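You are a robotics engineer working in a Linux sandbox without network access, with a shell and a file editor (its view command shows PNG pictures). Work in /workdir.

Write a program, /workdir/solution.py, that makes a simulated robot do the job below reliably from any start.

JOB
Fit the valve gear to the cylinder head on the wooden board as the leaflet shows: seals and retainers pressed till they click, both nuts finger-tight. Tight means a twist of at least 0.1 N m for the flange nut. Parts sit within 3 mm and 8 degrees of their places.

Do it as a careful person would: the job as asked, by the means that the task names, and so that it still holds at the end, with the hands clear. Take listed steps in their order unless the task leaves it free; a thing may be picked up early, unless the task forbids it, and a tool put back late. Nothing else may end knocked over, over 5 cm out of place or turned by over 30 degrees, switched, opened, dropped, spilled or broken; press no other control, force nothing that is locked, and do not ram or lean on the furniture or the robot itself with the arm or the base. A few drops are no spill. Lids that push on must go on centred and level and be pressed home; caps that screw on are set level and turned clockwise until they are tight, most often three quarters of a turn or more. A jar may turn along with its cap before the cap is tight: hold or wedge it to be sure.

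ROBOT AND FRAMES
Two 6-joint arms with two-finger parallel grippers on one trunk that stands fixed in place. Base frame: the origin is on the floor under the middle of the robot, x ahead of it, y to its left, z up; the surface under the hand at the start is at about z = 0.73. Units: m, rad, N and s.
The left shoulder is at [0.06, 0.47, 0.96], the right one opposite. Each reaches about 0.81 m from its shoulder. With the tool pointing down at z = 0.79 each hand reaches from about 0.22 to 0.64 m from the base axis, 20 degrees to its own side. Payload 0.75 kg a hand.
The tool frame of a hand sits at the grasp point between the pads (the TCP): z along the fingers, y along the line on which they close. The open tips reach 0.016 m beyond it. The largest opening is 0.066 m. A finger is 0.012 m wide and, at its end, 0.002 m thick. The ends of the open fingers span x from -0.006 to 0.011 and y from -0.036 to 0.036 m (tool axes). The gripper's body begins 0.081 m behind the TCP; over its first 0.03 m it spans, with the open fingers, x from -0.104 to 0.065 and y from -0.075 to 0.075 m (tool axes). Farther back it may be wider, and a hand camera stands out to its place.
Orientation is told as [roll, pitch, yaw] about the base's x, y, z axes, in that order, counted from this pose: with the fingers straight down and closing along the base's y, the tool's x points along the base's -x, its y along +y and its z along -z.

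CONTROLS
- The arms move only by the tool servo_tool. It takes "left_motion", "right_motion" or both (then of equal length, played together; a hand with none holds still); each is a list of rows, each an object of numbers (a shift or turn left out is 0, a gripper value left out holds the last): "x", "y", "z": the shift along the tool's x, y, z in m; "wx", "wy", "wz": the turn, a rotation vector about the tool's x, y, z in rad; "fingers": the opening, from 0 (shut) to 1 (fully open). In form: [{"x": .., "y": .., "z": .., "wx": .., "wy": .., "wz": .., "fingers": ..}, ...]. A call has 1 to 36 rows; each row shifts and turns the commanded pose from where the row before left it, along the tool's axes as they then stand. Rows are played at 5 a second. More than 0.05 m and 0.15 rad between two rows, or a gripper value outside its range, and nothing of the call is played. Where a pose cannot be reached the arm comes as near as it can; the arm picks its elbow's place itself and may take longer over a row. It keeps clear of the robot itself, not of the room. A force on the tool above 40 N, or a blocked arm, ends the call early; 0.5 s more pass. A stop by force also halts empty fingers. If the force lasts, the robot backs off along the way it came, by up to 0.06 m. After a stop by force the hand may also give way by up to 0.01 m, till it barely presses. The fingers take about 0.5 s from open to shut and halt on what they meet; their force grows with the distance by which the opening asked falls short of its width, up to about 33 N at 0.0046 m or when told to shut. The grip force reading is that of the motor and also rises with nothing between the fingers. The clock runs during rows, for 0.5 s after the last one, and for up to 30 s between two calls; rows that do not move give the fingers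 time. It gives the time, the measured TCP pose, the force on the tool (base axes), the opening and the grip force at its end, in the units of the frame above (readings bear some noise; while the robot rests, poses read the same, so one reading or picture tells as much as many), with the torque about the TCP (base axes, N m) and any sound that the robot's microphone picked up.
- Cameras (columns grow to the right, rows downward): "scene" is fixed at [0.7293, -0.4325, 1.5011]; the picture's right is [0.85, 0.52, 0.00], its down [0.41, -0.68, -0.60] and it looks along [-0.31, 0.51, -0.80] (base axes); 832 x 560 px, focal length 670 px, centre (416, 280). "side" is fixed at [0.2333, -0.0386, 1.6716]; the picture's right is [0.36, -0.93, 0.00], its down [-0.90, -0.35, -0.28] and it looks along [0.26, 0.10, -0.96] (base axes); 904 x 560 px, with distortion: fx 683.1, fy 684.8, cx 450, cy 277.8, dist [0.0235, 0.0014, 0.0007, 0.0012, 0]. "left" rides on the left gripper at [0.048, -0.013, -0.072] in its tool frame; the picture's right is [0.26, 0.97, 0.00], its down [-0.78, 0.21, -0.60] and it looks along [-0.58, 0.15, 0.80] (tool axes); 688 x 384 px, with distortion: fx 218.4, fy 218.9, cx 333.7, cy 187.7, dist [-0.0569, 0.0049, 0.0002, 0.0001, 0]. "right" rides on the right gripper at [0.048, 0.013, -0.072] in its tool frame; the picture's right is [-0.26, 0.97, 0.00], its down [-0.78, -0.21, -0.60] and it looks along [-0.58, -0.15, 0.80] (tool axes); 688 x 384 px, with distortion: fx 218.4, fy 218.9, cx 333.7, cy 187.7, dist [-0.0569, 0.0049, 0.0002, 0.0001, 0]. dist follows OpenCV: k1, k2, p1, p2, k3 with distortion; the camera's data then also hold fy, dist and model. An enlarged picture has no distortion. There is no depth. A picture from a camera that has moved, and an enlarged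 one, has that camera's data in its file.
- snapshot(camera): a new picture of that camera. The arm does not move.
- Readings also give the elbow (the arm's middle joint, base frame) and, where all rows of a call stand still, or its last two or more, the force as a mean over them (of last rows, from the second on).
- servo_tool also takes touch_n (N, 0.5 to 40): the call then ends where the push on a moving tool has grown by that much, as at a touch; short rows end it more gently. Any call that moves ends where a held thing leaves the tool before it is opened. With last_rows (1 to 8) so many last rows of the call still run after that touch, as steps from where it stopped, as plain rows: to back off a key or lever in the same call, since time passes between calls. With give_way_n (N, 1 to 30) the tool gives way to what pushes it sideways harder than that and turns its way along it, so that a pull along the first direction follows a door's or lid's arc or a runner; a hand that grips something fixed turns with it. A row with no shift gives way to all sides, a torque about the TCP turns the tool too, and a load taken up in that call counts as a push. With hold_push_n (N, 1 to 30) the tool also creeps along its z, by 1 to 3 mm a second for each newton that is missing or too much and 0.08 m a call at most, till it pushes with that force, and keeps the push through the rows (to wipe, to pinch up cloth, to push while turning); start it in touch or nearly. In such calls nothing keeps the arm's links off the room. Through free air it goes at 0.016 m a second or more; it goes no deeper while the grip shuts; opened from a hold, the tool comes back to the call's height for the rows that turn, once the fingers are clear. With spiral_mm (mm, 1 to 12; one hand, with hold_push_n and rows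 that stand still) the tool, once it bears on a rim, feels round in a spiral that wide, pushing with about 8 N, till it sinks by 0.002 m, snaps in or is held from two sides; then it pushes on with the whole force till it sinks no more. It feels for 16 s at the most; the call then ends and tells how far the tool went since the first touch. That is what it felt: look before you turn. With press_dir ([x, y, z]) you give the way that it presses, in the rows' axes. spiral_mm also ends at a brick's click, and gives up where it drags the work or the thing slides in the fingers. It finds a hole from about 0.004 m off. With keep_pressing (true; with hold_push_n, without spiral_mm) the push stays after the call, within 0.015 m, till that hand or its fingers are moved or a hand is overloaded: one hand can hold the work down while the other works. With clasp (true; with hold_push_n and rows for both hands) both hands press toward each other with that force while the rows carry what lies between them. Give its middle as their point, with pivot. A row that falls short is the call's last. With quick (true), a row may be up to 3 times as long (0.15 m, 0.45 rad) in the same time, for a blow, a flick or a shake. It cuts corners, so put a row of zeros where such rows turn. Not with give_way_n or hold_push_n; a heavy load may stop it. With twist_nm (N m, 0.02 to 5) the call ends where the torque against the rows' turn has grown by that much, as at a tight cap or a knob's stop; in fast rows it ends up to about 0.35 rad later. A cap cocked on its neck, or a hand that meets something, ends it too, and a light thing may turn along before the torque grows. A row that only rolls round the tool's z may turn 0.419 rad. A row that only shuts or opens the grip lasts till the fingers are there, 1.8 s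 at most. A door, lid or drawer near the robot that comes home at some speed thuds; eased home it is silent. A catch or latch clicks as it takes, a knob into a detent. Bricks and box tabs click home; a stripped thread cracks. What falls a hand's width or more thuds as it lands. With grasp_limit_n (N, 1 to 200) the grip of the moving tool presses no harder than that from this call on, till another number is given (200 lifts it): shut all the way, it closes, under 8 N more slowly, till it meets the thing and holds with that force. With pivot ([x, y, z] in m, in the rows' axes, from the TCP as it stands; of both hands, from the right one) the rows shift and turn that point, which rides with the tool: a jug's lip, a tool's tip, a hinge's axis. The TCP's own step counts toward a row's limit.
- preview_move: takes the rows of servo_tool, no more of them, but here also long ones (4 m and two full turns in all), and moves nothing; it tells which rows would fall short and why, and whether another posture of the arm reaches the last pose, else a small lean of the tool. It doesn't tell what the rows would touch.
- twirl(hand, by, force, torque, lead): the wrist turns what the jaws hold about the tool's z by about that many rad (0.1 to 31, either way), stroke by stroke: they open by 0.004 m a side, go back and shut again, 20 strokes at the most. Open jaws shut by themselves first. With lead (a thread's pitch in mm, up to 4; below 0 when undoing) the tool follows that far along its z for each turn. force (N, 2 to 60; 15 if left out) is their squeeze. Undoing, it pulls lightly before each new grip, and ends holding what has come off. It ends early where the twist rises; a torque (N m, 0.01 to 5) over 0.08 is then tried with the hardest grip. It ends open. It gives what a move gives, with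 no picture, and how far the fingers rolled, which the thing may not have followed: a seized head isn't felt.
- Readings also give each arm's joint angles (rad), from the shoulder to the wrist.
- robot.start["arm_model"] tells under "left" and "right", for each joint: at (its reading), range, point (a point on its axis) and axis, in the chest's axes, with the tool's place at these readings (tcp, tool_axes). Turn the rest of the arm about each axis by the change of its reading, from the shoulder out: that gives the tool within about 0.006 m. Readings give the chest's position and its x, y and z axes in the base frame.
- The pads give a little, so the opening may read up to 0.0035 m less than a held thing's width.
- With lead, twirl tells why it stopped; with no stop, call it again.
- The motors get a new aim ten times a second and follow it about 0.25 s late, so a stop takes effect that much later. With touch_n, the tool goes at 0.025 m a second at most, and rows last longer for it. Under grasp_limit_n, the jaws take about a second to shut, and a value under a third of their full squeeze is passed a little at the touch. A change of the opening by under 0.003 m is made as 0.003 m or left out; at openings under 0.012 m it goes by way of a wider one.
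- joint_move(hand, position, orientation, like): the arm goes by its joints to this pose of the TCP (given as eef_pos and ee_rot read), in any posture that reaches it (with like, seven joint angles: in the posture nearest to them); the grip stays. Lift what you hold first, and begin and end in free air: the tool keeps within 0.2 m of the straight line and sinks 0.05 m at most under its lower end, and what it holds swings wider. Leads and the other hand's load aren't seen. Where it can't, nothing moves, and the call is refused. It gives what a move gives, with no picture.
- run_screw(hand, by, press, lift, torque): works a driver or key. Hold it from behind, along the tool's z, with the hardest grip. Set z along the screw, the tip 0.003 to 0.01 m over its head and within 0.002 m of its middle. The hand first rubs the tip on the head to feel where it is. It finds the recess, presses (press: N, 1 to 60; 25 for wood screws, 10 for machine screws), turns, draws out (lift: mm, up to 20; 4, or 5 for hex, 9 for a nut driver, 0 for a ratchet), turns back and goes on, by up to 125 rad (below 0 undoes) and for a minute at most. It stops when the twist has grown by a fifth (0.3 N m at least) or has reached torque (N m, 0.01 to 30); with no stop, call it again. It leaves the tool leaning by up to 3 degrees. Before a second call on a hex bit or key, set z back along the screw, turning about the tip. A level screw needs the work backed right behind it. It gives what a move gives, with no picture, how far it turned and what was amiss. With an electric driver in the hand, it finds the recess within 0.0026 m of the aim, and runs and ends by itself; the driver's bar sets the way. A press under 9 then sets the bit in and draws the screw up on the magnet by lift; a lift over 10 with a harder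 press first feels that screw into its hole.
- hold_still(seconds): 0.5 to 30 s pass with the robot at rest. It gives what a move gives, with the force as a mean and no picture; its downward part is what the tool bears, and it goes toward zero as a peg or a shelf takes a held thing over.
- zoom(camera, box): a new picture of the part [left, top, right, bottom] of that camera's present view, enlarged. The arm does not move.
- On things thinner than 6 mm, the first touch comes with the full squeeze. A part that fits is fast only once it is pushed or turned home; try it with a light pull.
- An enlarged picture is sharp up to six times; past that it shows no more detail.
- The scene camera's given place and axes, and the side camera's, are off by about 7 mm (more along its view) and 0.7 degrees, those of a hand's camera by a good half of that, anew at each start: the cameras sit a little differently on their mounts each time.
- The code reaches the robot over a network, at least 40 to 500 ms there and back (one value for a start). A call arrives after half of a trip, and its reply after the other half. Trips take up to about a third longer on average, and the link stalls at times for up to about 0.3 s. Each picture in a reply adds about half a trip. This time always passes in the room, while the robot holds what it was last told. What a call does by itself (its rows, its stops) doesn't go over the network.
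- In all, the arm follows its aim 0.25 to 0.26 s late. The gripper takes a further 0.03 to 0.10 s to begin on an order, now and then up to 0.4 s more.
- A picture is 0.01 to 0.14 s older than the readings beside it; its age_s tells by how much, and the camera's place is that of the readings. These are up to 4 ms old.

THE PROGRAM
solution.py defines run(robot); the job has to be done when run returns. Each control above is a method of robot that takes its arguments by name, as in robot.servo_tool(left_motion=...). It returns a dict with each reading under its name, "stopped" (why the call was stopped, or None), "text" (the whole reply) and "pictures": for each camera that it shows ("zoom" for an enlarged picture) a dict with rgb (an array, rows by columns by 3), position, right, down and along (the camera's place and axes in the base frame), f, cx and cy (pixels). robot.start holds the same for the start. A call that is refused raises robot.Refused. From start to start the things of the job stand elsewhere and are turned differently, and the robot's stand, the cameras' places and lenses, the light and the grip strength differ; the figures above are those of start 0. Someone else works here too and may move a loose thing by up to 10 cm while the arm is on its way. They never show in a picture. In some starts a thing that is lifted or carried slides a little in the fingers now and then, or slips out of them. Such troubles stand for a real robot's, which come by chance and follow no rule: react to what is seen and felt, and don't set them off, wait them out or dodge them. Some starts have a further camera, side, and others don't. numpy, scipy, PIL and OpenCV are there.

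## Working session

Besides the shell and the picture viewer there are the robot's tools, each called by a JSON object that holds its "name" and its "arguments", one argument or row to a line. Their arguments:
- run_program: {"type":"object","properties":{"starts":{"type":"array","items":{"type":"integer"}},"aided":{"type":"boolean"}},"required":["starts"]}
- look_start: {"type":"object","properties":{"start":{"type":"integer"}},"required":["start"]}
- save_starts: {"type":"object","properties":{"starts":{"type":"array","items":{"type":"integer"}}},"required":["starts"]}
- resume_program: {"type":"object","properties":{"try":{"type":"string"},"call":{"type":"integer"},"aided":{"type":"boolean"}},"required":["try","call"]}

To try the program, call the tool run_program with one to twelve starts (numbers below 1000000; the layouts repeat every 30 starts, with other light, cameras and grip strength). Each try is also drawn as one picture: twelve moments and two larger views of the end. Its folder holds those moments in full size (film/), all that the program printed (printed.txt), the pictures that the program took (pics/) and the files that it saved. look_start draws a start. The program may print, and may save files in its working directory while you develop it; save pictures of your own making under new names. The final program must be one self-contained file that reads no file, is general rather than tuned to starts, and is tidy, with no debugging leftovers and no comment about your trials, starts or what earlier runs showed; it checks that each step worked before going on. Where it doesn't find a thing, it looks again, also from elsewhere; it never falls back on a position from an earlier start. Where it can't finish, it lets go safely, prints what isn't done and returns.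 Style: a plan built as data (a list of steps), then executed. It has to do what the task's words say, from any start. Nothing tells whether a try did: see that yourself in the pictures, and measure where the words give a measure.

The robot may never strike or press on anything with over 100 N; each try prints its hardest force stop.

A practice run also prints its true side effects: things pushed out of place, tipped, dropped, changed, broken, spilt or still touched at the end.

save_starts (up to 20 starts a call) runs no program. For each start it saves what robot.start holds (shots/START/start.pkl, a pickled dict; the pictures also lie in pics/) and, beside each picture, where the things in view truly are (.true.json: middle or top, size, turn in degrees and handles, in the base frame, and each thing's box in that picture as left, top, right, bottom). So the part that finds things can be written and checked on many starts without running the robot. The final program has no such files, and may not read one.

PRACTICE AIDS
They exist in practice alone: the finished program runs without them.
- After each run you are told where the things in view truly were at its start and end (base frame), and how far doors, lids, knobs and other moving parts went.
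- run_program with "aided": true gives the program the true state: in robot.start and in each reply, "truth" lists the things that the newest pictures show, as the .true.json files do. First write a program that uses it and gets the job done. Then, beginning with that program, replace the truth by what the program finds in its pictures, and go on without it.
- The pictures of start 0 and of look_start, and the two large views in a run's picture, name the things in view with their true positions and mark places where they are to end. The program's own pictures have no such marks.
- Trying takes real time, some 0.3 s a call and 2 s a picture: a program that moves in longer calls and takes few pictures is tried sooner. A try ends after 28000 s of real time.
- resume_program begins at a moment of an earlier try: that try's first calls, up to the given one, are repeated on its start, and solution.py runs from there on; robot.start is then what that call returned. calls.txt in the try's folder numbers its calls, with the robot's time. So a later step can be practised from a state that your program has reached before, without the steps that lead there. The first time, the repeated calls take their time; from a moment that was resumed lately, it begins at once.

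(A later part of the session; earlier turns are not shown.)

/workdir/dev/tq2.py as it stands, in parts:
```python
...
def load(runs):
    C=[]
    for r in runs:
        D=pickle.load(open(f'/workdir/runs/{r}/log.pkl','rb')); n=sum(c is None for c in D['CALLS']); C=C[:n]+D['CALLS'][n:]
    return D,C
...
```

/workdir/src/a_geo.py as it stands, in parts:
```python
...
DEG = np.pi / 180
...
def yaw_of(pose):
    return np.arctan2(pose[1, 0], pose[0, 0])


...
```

```bash
cd /workdir; for k in 4 6 7 8 9 10 11 13; do echo "$k $(grep -E ' search | cal ' runs/025_start$k/notes.txt | awk '{printf "%s ",($2=="search"?"S"$3:$4)}')"; done; grep -E "down|refind|search|TROUBLE|MARK" runs/026_start13/notes.txt | cut -c1-110 | head -24; grep -E " turn " runs/026_start13/notes.txt | cut -c1-100 | sed -n '1,12p;36,44p'; cd dev; python3 - <<'E'
from lib import *
D=pickle.load(open('/workdir/runs/025_start13/log.pkl','rb')); print([round(yaw_of(s['head'])/DEG) for s in D['STATES'].values()])
E
```

```text
4 S0.15 S0.69 0.68 0.67 0.69 0.68 0.67 0.68 0.7 0.65 0.67 0.73 0.7 0.73 0.72 0.72 0.72 0.71 0.71 
6 S0.13 S0.13 S0.12 S0.11 S0.7 0.69 0.69 0.71 0.7 0.7 0.7 0.72 0.68 0.69 0.68 0.66 0.68 0.68 0.68 0.68 0.67 0.66 
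7 S0.7 0.69 0.7 0.72 0.7 0.69 0.7 0.73 0.67 0.69 0.7 0.69 0.7 0.7 0.71 0.7 0.68 0.7 
8 S0.68 0.69 0.69 0.71 0.69 0.68 0.69 0.71 0.67 0.69 0.67 0.68 0.7 0.69 0.7 0.7 0.69 0.68 0.68 
9 S0.69 0.64 0.65 0.67 0.63 0.64 0.65 0.67 0.63 0.65 0.71 0.7 0.72 0.71 0.72 0.71 0.68 0.7 
10 S0.13 S0.53 0.68 0.67 0.68 0.67 0.67 0.68 0.69 0.65 0.67 0.65 0.63 0.65 0.64 0.66 0.65 0.64 0.62 
11 S0.68 0.68 0.68 0.71 0.68 0.68 0.69 0.7 0.66 0.68 0.72 0.71 0.71 0.72 0.72 0.72 0.69 0.71 
13 S0.12 S0.12 S0.14 S0.09 S0.29 S0.11 S0.17 S0.38 0.53 0.54 0.56 0.54 0.54 0.53 0.57 0.51 0.52 0.54 0.52 0.53 0.56 0.54 0.54 0.52 0.53 
 700 MARK 13 fit rocker carrier 1 of 1
 714 TROUBLE the right arm was stopped: stopped in row 6 (right hand): the held thing left the tool; the comma
 721 refind 0.48 [-0.3  0.4 -0.3 -0.1  1.  -0.1]
 755 down False [-1.2 -0.3 71.8] lag 8.3
 765 down False [-0.8  0.3 71.6] lag 7.4
 775 down False [-0.9 -0.2 71.6] lag 6.5
 788 down False [ 0.4  0.8 71.4] lag 5.8
 797 down False [ 0.6  0.9 71.3] lag 6.6
 807 down False [-1.7  1.3 72. ] lag 7.4
 816 down False [-0.7 -0.8 71.8] lag 6.2
 825 down False [-0.4  0.6 71.8] lag 7.1
 833 down False [ 0.5  1.1 71.7] lag 6.9
 842 down False [ 0.2 -1.6 70.7] lag 5.1
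 861 down True [-0.1  0.7 41. ] lag 7.7
 865 MARK 14 fit flange nut 1 of 2
 892 down True [ 0.  32.3 65.5] lag 1.1
1176 MARK 15 fit flange nut 2 of 2
1193 TROUBLE the head is not where it was
1205 refind 0.25 [ -2.1  14.6   4.9 -10.9 -33.9 -53.2]
1209 refind 0.24 [ -1.8  13.1   2.6  36.2 -63.9 -13.7]
1213 search 0.14
1214 search 0.1
1215 search 0.17
1216 search 0.11
 907 turn 33 [14.] 0.013 [0.2 0.2 0.1] pull [ 0.   0.3 -2. ]
 914 turn 60 [6.] 0.013 [ 0.  -0.2  0. ] pull [-0.2  0.1 -2. ]
 919 turn 60 [2.] 0.013 [-0.4 -1.1 -0.3] pull [-0.4 -0.1 -2. ]
 926 turn 59 [-1.] 0.013 [-0.8 -0.5 -0.2] pull [-0.   0.4 -2. ]
 931 turn 60 [-1.] 0.013 [-0.  -0.1 -0.2] pull [ 0.3  0.6 -2. ]
 938 turn 60 [3.] 0.013 [-0.2 -0.  -0.2] pull [ 0.3  0.6 -2. ]
 947 turn 60 [1.] 0.013 [-0.   0.2 -0.4] pull [ 0.4  0.8 -2. ]
 953 turn 60 [-1.] 0.013 [ 0.2 -0.   0. ] pull [ 0.2  0.6 -2. ]
 958 turn 60 [-1.] 0.013 [-0.1 -0.4 -0.2] pull [ 0.1  0.6 -2. ]
 965 turn 59 [10.] 0.013 [-0.6  0.  -0.3] pull [ 0.1  0.7 -2. ]
 971 turn 60 [14.] 0.013 [ 0.  -0.4 -0.3] pull [ 0.1  0.6 -2. ]
 977 turn 60 [8.] 0.013 [-0.2 -0.2 -0.3] pull [ 0.1  0.6 -2. ]
1151 turn 40 [-7.  0.  6.  6.] 0.013 [-0.4 -0.1  0. ] pull [-0.7  1.  -2. ]
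1163 turn 40 [ 8.  3. -5.  3.] 0.013 [-0.4 -0.1  0.1] pull [-0.6  0.9 -2. ]
1172 turn 40 [-3. -6. -7. 19.] 0.0133 [-0.4 -0.8 -0.2] pull [-0.6  1.  -2. ]
[-179, -179, -179, -179, -179, -179, 176, 176, 176, 176, 176, 176, 176]
```

```bash
cd /workdir && ls && wc -l src/*.py && cat src/a_geo.py src/c_view.py
```

```text
dev
pics
runs
shots
solution.py
src
start0
v
   98 src/a_geo.py
  122 src/b_shape1.py
  122 src/b_shape2.py
  211 src/c_view.py
  271 src/d_arm.py
   75 src/e_kit.py
  126 src/f_cell.py
  198 src/g_parts.py
  221 src/h_work.py
  147 src/i_fit.py
   48 src/j_plan.py
 1639 total
from dataclasses import dataclass
from functools import lru_cache, partial

import cv2
import numpy as np
from scipy.optimize import least_squares, linear_sum_assignment
from scipy.spatial import ConvexHull
from scipy.spatial.transform import Rotation

MM = 1e-3
DEG = np.pi / 180
UP = np.array([0.0, 0.0, 1.0])
FINGERS_DOWN = np.diag([-1.0, 1.0, -1.0])
TABLE, BOARD = 0.73, 0.012
WIDE = 0.066
STILL = {'x': 0.0}


class Trouble(Exception):
    """A step did not work out."""


# ---------------------------------------------------------------- geometry

def rot(vector):
    return cv2.Rodrigues(np.array(vector, float))[0]


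def rotvec(matrix):
    return Rotation.from_matrix(matrix).as_rotvec()


def unit(v):
    return v / (np.linalg.norm(v, axis=-1, keepdims=True) + 1e-12)


def frame(position=(0, 0, 0), turn=np.eye(3)):
    pose = np.eye(4)
    pose[:3, :3], pose[:3, 3] = turn, position
    return pose


def inverse(pose):
    return frame(-pose[:3, :3].T @ pose[:3, 3], pose[:3, :3].T)


def carry(pose, points):
    return np.asarray(points) @ pose[:3, :3].T + pose[:3, 3]


def shifted(pose, shift):
    return frame(shift) @ pose


def nudged(pose, step):
    """The pose shifted by step[:3] and turned about its own origin by step[3:]."""
    return frame(pose[:3, 3] + step[:3], rot(step[3:]) @ pose[:3, :3])


def difference(pose, other):
    return np.r_[pose[:3, 3] - other[:3, 3], rotvec(pose[:3, :3] @ other[:3, :3].T)]


def turned(pose, centre, vector):
    return frame(centre, rot(vector)) @ shifted(pose, -np.asarray(centre))


def upright(position, yaw=0.0):
    return frame(position, rot(UP * yaw))


def yaw_of(pose):
    return np.arctan2(pose[1, 0], pose[0, 0])


def wrapped(angle, period):
    return (angle + period / 2) % period - period / 2


def square(matrix):
    u, _, v = np.linalg.svd(matrix)
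    return u @ v


def leaning(heading, tilt):
    """Tool axes with the fingers leaning towards heading and closing along a level line."""
    return rot(UP * heading) @ rot([0, -tilt, 0]) @ FINGERS_DOWN


def apart(pose, other):
    """The level distance between two poses."""
    return np.hypot(*(pose - other)[:2, 3])


def grid(*axes):
    return np.stack(np.meshgrid(*axes, indexing='ij'), -1).reshape(-1, len(axes))


# ---------------------------------------------------------------- pictures

def camera_frame(picture):
    return frame(picture['position'], square(np.c_[picture['right'], picture['down'], picture['along']]))


def unhidden(points, eye, screens):
    """Which points no screen, a shape at a pose, hides from eye."""
    seen = np.ones(len(points), bool)
    for shape, pose in screens:
        back = inverse(pose)
        seen &= ~shape.hides(carry(back, points) / MM, carry(back, eye) / MM)
    return seen


def share_seen(shape, pose, eye, screens):
    return unhidden(carry(pose, shape.edges(carry(inverse(pose), eye))[0]), eye, screens).mean()


class View:
    """An undistorted picture, the pose of its camera, and the things known to stand in its way."""

    def __init__(self, picture, pose, screens=()):
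        self.image = picture['rgb'].astype(np.float32)
        self.f, self.centre = float(picture['f']), np.array([picture['cx'], picture['cy']]) - 0.5
        self.size = np.array(self.image.shape[1::-1])
        self.pose, self.screens, self.cache = pose, list(screens), {}
        level = cv2.blur(self.image.mean(2), (81, 81))[..., None]
        self.even = self.image * 130 / (level + 30)

    @property
    def eye(self):
        return self.pose[:3, 3]

    def project(self, points):
        local = (points - self.eye) @ self.pose[:3, :3]
        return self.centre + self.f * local[..., :2] / np.maximum(local[..., 2:], 1e-4)

    def ray(self, pixel):
        return unit(self.pose[:3, :3] @ np.r_[(pixel - self.centre) / self.f, 1])

    def shows(self, points):
        pixels = self.project(points)
        return ((pixels > 4) & (pixels < self.size - 4)).all(1) & unhidden(points, self.eye, self.screens)

    def trace(self, shape, pose, everything=False):
        """The edges of a shape at a pose: their places, their pixels and their normals in the picture."""
        points, ways = shape.edges(carry(inverse(pose), self.eye))
        points, ways = carry(pose, points), ways @ pose[:3, :3].T
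        if not everything:
            seen = self.shows(points)
            points, ways = points[seen], ways[seen]
        pixels = self.project(points)
        along = unit(self.project(points + 1e-5 * ways) - pixels)
        return points, pixels, along[:, ::-1] * [-1, 1]

    def gradient(self, blur):
        if blur not in self.cache:
            soft = cv2.GaussianBlur(self.even, (0, 0), blur)
            self.cache[blur] = [cv2.Sobel(soft, -1, dx, 1 - dx, ksize=1) * (blur / 2) for dx in (1, 0)]
        return self.cache[blur]

    def match(self, pixels, normals, reach):
        """How far along each normal the likeliest edge lies, and how clear it is."""
        offsets = np.arange(-reach, reach + 0.01, 0.5)
        across, total = normals[:, ::-1] * [-1, 1], 0
        for side in (-2, 0, 2):
            places = ((pixels + side * across)[:, None] + offsets[:, None] * normals[:, None]).astype(np.float32)
            for part, normal in zip(self.gradient(1.0 if reach < 6 else 1.5), normals.T):
                total = total + cv2.remap(part, places, None, cv2.INTER_LINEAR) * normal[:, None, None]
        slope = np.linalg.norm(total, axis=2) / 3
        mid = slope[:, 1:-1]
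        peaks = np.where((mid >= slope[:, :-2]) & (mid > slope[:, 2:]), mid / (mid + 6), 0)
        best = (peaks * np.exp(-0.5 * (offsets[1:-1] / (0.6 * reach)) ** 2)).argmax(1)
        rows = np.arange(len(pixels))
        a, b, c = (slope[rows, best + k] for k in range(3))
        found = (peaks[rows, best] > 0) & (b > 2.5)
        offset = offsets[best + 1] + 0.25 * (a - c) / np.minimum(a - 2 * b + c, -1e-6)
        return np.where(found, offset, 0), np.where(found, b / (b + 6), 0)

    def pull(self, points, normals):
        """How many pixels each edge moves along its normal for each metre that its point moves."""
        local = (points - self.eye) @ self.pose[:3, :3]
        rate = np.c_[normals, -(normals * local[:, :2]).sum(1) / local[:, 2]] * self.f / local[:, 2:]
        return rate @ self.pose[:3, :3].T

    def colour(self, points):
        """The usual colour at those of these points that show."""
        pixels = self.project(points[self.shows(points)]).astype(int)
        return np.median(self.even[pixels[:, 1], pixels[:, 0]], 0) if len(pixels) else np.zeros(3)

    def flattened(self, corner, counts, step):
        """The picture as it lies on a level plane, rows along x."""
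        places = corner + step * grid(np.arange(counts[0]), np.arange(counts[1]), [0])
        pixels = self.project(places).reshape(counts[0], counts[1], 2).astype(np.float32)
        return cv2.remap(self.even, pixels, None, cv2.INTER_LINEAR, borderMode=cv2.BORDER_REPLICATE)


def edge_field(image, blur=1.0):
    """Each pixel's edge as a vector of twice its angle, of length 1 for a clear edge."""
    soft = cv2.GaussianBlur(image, (0, 0), 0.6)
    gx, gy = cv2.Sobel(soft, -1, 1, 0) / 8, cv2.Sobel(soft, -1, 0, 1) / 8
    field = np.dstack([(gx * gx - gy * gy).sum(2), (2 * gx * gy).sum(2)])
    return cv2.GaussianBlur(field / ((gx * gx + gy * gy).sum(2) + 100)[..., None], (0, 0), blur)


def stencil(pixels, normals, shape):
    pixels = np.rint(pixels).astype(int)
    inside = ((pixels >= 0) & (pixels < shape[1::-1])).all(1)
    doubled = np.c_[normals[:, 0] ** 2 - normals[:, 1] ** 2, 2 * normals[:, 0] * normals[:, 1]]
    mask = np.zeros((shape[0], shape[1], 2), np.float32)
    np.add.at(mask, (pixels[inside, 1], pixels[inside, 0]), doubled[inside] / len(pixels))
    return mask


def sureness(fit):
    return fit[0]


def refine(views, shape, pose, prior, spread, reaches=(10, 7, 5, 3, 2, 2)):
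    """Draws a pose onto the edges in the views. Gives the share of its edges that fit, and the pose."""
    stiffness = np.diag(1 / np.square(spread))
    for reach in reaches:
        rates, gaps, weights = [], [], []
        for view in views:
            points, pixels, normals = view.trace(shape, pose)
            if len(points):
                gap, weight = view.match(pixels, normals, reach)
                pull = view.pull(points, normals)
                rates.append(np.c_[pull, np.cross(points - pose[:3, 3], pull)])
                gaps.append(gap)
                weights.append(weight)
        if sum(map(len, gaps)) < 20:
            return 0.0, pose
        rate, gap, weight = np.vstack(rates), np.concatenate(gaps), np.concatenate(weights)
        step, strayed = np.zeros(6), difference(pose, prior)
        for tolerance in reach * np.array([0.7, 0.45, 0.3, 0.25]):
            trust = weight / (1 + ((gap - rate @ step) / tolerance) ** 2) ** 2 / (2 * tolerance) ** 2
            step = np.linalg.solve(rate.T @ (trust[:, None] * rate) + stiffness,
                                   rate.T @ (trust * gap) - stiffness @ strayed)
        pose = nudged(pose, step)
    return float((weight * np.exp(-0.5 * (gap - rate @ step) ** 2)).mean()), pose


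def locate(views, shape, guesses, span, spread, grain, level=False, best=3):
    """Slides each guess over the first view by up to span, and refines the best of them."""
    view = views[0]
    scale = view.f / np.linalg.norm(carry(guesses[0], shape.middle) - view.eye)
    shrink = max(1.0, scale * grain)
    field = edge_field(cv2.resize(view.even, None, fx=1 / shrink, fy=1 / shrink, interpolation=cv2.INTER_AREA))
    border = int(scale * span / shrink) + 1
    padded = cv2.copyMakeBorder(field, border, border, border, border, cv2.BORDER_CONSTANT)
    ranked = []
    for guess in guesses:
        _, pixels, normals = view.trace(shape, guess, everything=not level and span > 0.01)
        if len(pixels) < 20:
            continue
        scores = cv2.matchTemplate(padded, stencil((pixels + 0.5) / shrink - 0.5, normals, field.shape), cv2.TM_CCORR)
        slide = np.array(np.unravel_index(scores.argmax(), scores.shape))[::-1] - border
        middle = carry(guess, shape.middle)
        ray = view.ray(view.project(middle) + shrink * slide)
        if level:
            pose = shifted(guess, view.eye + ray * (middle[2] - view.eye[2]) / ray[2] - middle)
        else:
            pose = turned(guess, view.eye, np.cross(unit(middle - view.eye), ray))
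        ranked.append((scores.max(), pose))
    ranked.sort(key=lambda entry: -entry[0])
    reaches = [r for r in (14, 10, 10, 7, 7) if r <= 3 * shrink + 4] + [5, 3, 2, 2]
    fits = [refine(views, shape, pose, pose, spread, reaches) for _, pose in ranked[:best]]
    return max(fits, key=sureness, default=(0.0, guesses[0]))


def polish(views, shape, pose, prior, spread, step=0.0006):
    """Refines again from poses all round, so as not to hang on the wrong one of two close edges."""
    best = refine(views, shape, pose, prior, spread, (3, 2, 2))
    for _ in range(3):
        sight = unit(best[1][:3, 3] - views[0].eye)
        side = unit(np.cross(UP, sight))
        ways = [sign * way for sign in (-1, 1) for way in (side, np.cross(sight, side), 4 * sight)]
        trial = max((refine(views, shape, shifted(best[1], step * way), prior, spread, (6, 4, 3, 2, 2)) for way in ways),
                    key=sureness)
        if trial[0] < best[0] + 0.01:
            break
        best = trial
    return best


def sweep(view, pattern, yaws, corner, counts, step):
    """How well a flat pattern of edges fits at each place of a level grid, for each yaw."""
    points, ways = pattern
    half = int(np.hypot(*points.T[:2]).max() * MM / step) + 2
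    origin = corner + np.array([-step * half, -step * half, points[0, 2] * MM])
    field = edge_field(view.flattened(origin, np.add(counts, 2 * half), step))
    scores = []
    for yaw in yaws:
        turn = rot(UP * yaw).T
        mask = stencil((points @ turn)[:, 1::-1] * MM / step + half, (ways @ turn)[:, :2] * [1, -1], (2 * half + 1,) * 2)
        scores.append(cv2.matchTemplate(field, mask, cv2.TM_CCORR))
    return np.array(scores)


def summits(scores, count, apart):
    """The places of the highest scores that lie apart from each other."""
    scores, found = scores.copy(), []
    for _ in range(count):
        i, j = np.unravel_index(scores.argmax(), scores.shape)
        found.append((i, j))
        scores[max(0, i - apart):i + apart + 1, max(0, j - apart):j + apart + 1] = -1
    return found
```

```bash
cd /workdir && cat src/g_parts.py
```

```text
# ---------------------------------------------------------------- finding things

class Finder(Bench):
    """Finds the head, the errors of the arms' readings, and the parts."""

    def search_head(self):
        """Searches the table for the rim of the head, and checks each likely place from close by."""
        corner, counts, step = np.array([0.25, -0.45, TABLE + BOARD + Head.HEIGHT * MM]), (340, 600), 0.0015
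        middle, yaws = corner + [0.28, 0.45, 0], np.arange(0, 360, 8) * DEG
        for arm in self.arms:
            self.clear(arm)
        fixed = [partial(self.fixed_view, name) for name in ('scene', 'side') if name in self.link.start['pictures']]
        for look in fixed + [arm.look for arm in self.arms]:
            scores = sweep(look(middle, 1.0), self.head.flat, yaws, corner, counts, step)
            for i, j in summits(scores.max(0), 4, 20):
                guess = upright(corner + [i * step, j * step, 0], yaws[scores[:, i, j].argmax()])
                view = look(carry(guess, self.head.middle), 0.085)
                guesses = [nudged(guess, np.r_[0, 0, 0, UP * a * DEG]) for a in (-4, 0, 4)]
                score, pose = locate([view], self.head, guesses, 0.012, [0.015] * 3 + [0.05] * 3, 0.0012)
                note('search', round(score, 2))
                if score > (0.25 if self.parts else 0.33):
                    return upright(pose[:3, 3], yaw_of(pose))
        raise Trouble('the cylinder head was not found')

    def fixed_view(self, name, point, radius):
        picture = self.link.zoom(name, camera_frame(self.link.start['pictures'][name]), point, radius)
        return View(picture, camera_frame(picture))

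    def scan_head(self, arm, wide):
        """Looks for the whole head near where it is thought to be. Gives the view, how sure the find is, and its pose."""
        middle = carry(self.head_pose, self.head.middle)
        view = self.view(arm, middle, 0.075, self.head)
        sight = unit(middle - view.eye)
        side = unit(np.cross(UP, sight))
        steps = (-1, 0, 1) if wide else (0,)
        guesses = [shifted(turned(self.head_pose, middle, 0.07 * (a * sight + b * side + c * np.cross(sight, side))), d * 0.011 * sight)
                   for a, b, c, d in grid(steps, steps, steps, (-1, 0, 1))]
        return view, *locate([view], self.head, guesses, 0.035 if wide else 0.012, [0.015] * 3 + [0.06] * 3, 0.0012, best=5)

    def adjust(self, sightings, rough):
        """Fits both arms' errors and the head's pose to the sightings of the head. Gives how badly each of them fits."""
        size, rough = len(Arm.DOUBT), np.r_[rough[:2, 3], TABLE + BOARD + Head.HEIGHT * MM, yaw_of(rough)]
        doubt = np.r_[Arm.DOUBT, Arm.DOUBT, 0.03, 0.03, 0.01, 0.1]
        middle = frame(self.head.middle)

        def misfits(x):
            x = x * doubt
            head = upright(rough[:3] + x[-4:-1], rough[3] + x[-1]) @ middle
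            rows = [difference(self.arms[k].camera(q, x[k * size:(k + 1) * size]) @ seen @ middle, head)
                    for k, q, seen in sightings]
            return np.array(rows) / ([0.00015] * 3 + [0.0012] * 3)

        x = np.r_[self.arms[0].errors, self.arms[1].errors, self.head_pose[:3, 3] - rough[:3], 0] / doubt
        x = least_squares(lambda x: np.r_[misfits(x).ravel(), x], x, method='lm', xtol=1e-4, ftol=1e-4).x
        for k, arm in enumerate(self.arms):
            arm.errors = (x * doubt)[k * size:(k + 1) * size]
        self.head_pose = upright(rough[:3] + (x * doubt)[-4:-1], rough[3] + x[-1] * doubt[-1])
        return np.abs(misfits(x)).max(1)

    def calibrate(self):
        """Finds the head. Each hand then looks at it from several sides, which shows the errors of its readings."""
        self.head_pose = rough = self.search_head()
        sightings = []
        for k, arm in enumerate(self.arms):
            arm.errors, count = np.zeros(len(Arm.DOUBT)), 0
            for station in STATIONS:
                q = self.station(arm, carry(self.head_pose, self.head.middle), *station)
                if q is not None:
                    arm.move(arm.swing(q), opening=WIDE)
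                    view, score, pose = self.scan_head(arm, count < 3)
                    if score > 0.4:
                        sightings.append((k, arm.q, inverse(view.pose) @ pose))
                        misfits, count = self.adjust(sightings, rough), count + 1
                        note('cal', k, round(score, 2), round(misfits.max(), 1))
                        if misfits.max() > 15:
                            del sightings[misfits.argmax()]
                            misfits, count = self.adjust(sightings, rough), count - 1
            self.park(arm)
            if count < 4:
                raise Trouble(f'the {arm.name} hand saw the head from too few sides')
        self.board = self.head_pose[2, 3] - Head.HEIGHT * MM

    def refind_head(self):
        """Makes sure where the head stands, searching the table for it if it is gone."""
        for lost, station in ((False, STATIONS[0]), (True, STATIONS[0]), (False, STATIONS[2])):
            if lost:
                rough = self.search_head()
                self.move_head(upright(np.r_[rough[:2, 3], self.head_pose[2, 3]], yaw_of(rough)))
            for arm in sorted(self.arms, key=lambda arm: arm.load is not None):
                q = self.station(arm, carry(self.head_pose, self.head.middle), *station)
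                if q is not None:
                    self.travel(arm, arm.tool(q), None if arm.load else WIDE)
                    _, score, pose = self.scan_head(arm, True)
                    note('refind', round(score, 2), difference(pose, self.head_pose) * 1e3)
                    if score > 0.4:
                        return self.move_head(upright(pose[:3, 3], yaw_of(pose)))
        raise Trouble('the cylinder head was not found again')

    def sight_head(self, arm, point):
        """Measures the head's pose anew from this hand's camera."""
        view = self.view(arm, point, 0.05, self.head)
        spread = [0.002] * 3 + [0.005, 0.005, 0.02]
        score, pose = refine([view], self.head, self.head_pose, self.head_pose, spread, (8, 6, 4, 3, 2, 2))
        if score < 0.5:
            guesses = [self.head_pose @ upright([0, 0, 0], turn * DEG) for turn in (-6, -3, 0, 3, 6)]
            score, pose = max((score, pose), locate([view], self.head, guesses, 0.012, spread, 0.0008, True, 5), key=sureness)
        keep('head', view, shape=self.head, fit=pose, score=score, prior=self.head_pose, screens=view.screens)
        note('head', round(score, 2), difference(pose, self.head_pose) * 1e3)
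        if score < 0.35:
            raise Trouble('the head is not where it was')
        self.move_head(upright(pose[:3, 3], yaw_of(pose)))

    def find_fingers(self, index):
        """Measures where a hand's fingertips are in its camera."""
        arm, steps = self.arms[index], []
        for offset in SURVEY[0] + SURVEY[1]:
            if not steps and self.overlook(arm, offset) is not None:
                for opening in (0.045, 0.016):
                    arm.set_fingers(opening)
                    view, fingers = arm.look(carry(arm.tool(), [0, 0, 0.005]), 0.028), Fingers(arm.width)
                    view.pose = inverse(arm.tool()) @ view.pose
                    guesses = [frame(UP * depth) for depth in (-0.003, 0, 0.003)]
                    _, pose = locate([view], fingers, guesses, 0.007, [0.001] * 3 + [0.004] * 3, 0.0004, True)
                    score, pose = refine([view], fingers, pose, np.eye(4), [0.002] * 3 + [0.004] * 3, (4, 3, 2, 2))
                    note('fingers', round(score, 2), difference(pose, np.eye(4)) * 1e3)
                    if score > 0.4:
                        steps.append(difference(pose, np.eye(4)))
        if not steps:
            raise Trouble(f'the {arm.name} hand\'s fingers are not seen')
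        arm.grip = arm.grip @ nudged(np.eye(4), np.mean(steps, 0))

    def overlook(self, arm, offset):
        """Takes a hand as nearly above a place beside the head as it comes. Gives the place."""
        middle = np.r_[self.head_pose[:2, 3] + np.multiply(offset, [1, np.sign(arm.shoulder[1])]), self.board]
        heading = arm.heading_to(middle) * 0.7
        for back in np.arange(0.03, 0.2, 0.02):
            q = arm.posture(frame(middle + rot(UP * heading) @ [-back, 0, 0.16], leaning(heading, 6 * DEG)))
            if q is not None and q[2] > 0.6:
                self.travel(arm, arm.tool(q), WIDE)
                return middle
        return None

    def spot(self, view, kind, middle, level):
        """What looks like parts of a kind that stand on a level round a point."""
        shape, step, counts = kind.shape, 0.0008, (380, 380)
        corner = np.r_[middle[:2] - step * counts[0] / 2, level]
        yaws = np.arange(0, shape.period, 0.2 * 0.012 / shape.radius) if kind in (NUT, CARRIER) else np.zeros(1)
        scores = sweep(view, shape.top, yaws, corner, counts, step)
        colours = kind.likeness(view.flattened(corner + UP * shape.height * 0.8, counts, step))
        colours = cv2.blur(colours, (int(kind.width * 0.7 * MM / step) | 1,) * 2)
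        found = []
        for i, j in summits(scores.max(0) * (0.1 + colours), 5, 6):
            place = corner + [i * step, j * step, 0]
            if np.hypot(*(place - self.head_pose[:3, 3])[:2]) > 0.06 and view.shows(place[None] + shape.middle)[0]:
                turns = kind.turns if kind in (INNER, OUTER) else [yaws[scores[:, i, j].argmax()]]
                score, pose = max((refine([view], shape, upright(place, yaw), upright(place, yaw),
                                          [0.002, 0.002, 0.0005, 0.002, 0.002, 0.2], (4, 3, 2, 2)) for yaw in turns), key=sureness)
                score *= min(1, 0.2 + 2 * float(colours[i, j]))
                found.append(Part(kind, upright(np.r_[pose[:2, 3], level], yaw_of(pose)), score))
        return [part for part in found if part.score > 0.3]

    def allot(self, finds, wanted):
        """Gives each wanted part a place of its own, so that all of them together suit the pictures best."""
        rated = []
        for part in sum(finds, []):
            views = sum(any(other.kind is part.kind and np.linalg.norm((other.pose - part.pose)[:3, 3]) < 0.004 for other in find)
                        for find in finds)
            doubts = sum(apart(pose, part.pose) < 0.01 for pose, *_ in self.setbacks)
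            if all(apart(part.pose, other.pose) > 0.012 for other in self.parts):
                rated.append(Part(part.kind, part.pose, part.score + 0.08 * (min(views, 3) - 1) - 0.08 * doubts))
        places = []
        for part in sorted(rated, key=lambda part: -part.score):
            place = next((place for place in places if apart(place[0].pose, part.pose) < 0.012), None)
            places.append([part]) if place is None else place.append(part)
        table = [[next((part for part in place if part.kind is kind), None) for place in places] for kind in wanted]
        rows, columns = linear_sum_assignment([[-part.score if part else 0 for part in row] for row in table])
        return [table[i][j] for i, j in zip(rows, columns) if table[i][j]]

    def survey(self):
        """Looks for the parts that are not yet found, first beside the head and then farther round it."""
        wanted = [kind for kind in KINDS for _ in range(kind.count - sum(part.kind is kind for part in self.parts))]
        finds = []
        for offsets in SURVEY:
            for arm in sorted(self.arms, key=lambda arm: arm.parked):
                for offset in offsets:
                    if (middle := self.overlook(arm, offset)) is not None:
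                        view = arm.look(middle, 0.12)
                        view.screens = [(Fingers(arm.width), arm.tool())]
                        keep('over', view)
                        finds.append([part for kind in KINDS if kind in wanted
                                      for part in self.spot(view, kind, middle, self.board + kind.stand * MM)])
            chosen = self.allot(finds, wanted)
            note('parts', [(p.kind.name[:2] + p.kind.name[-2:], *np.round(p.pose[:3, 3] * 1e3).astype(int).tolist(), round(p.score, 2)) for p in chosen])
            if sum(part.score > 0.42 for part in chosen) == len(wanted):
                break
        self.parts += chosen
```

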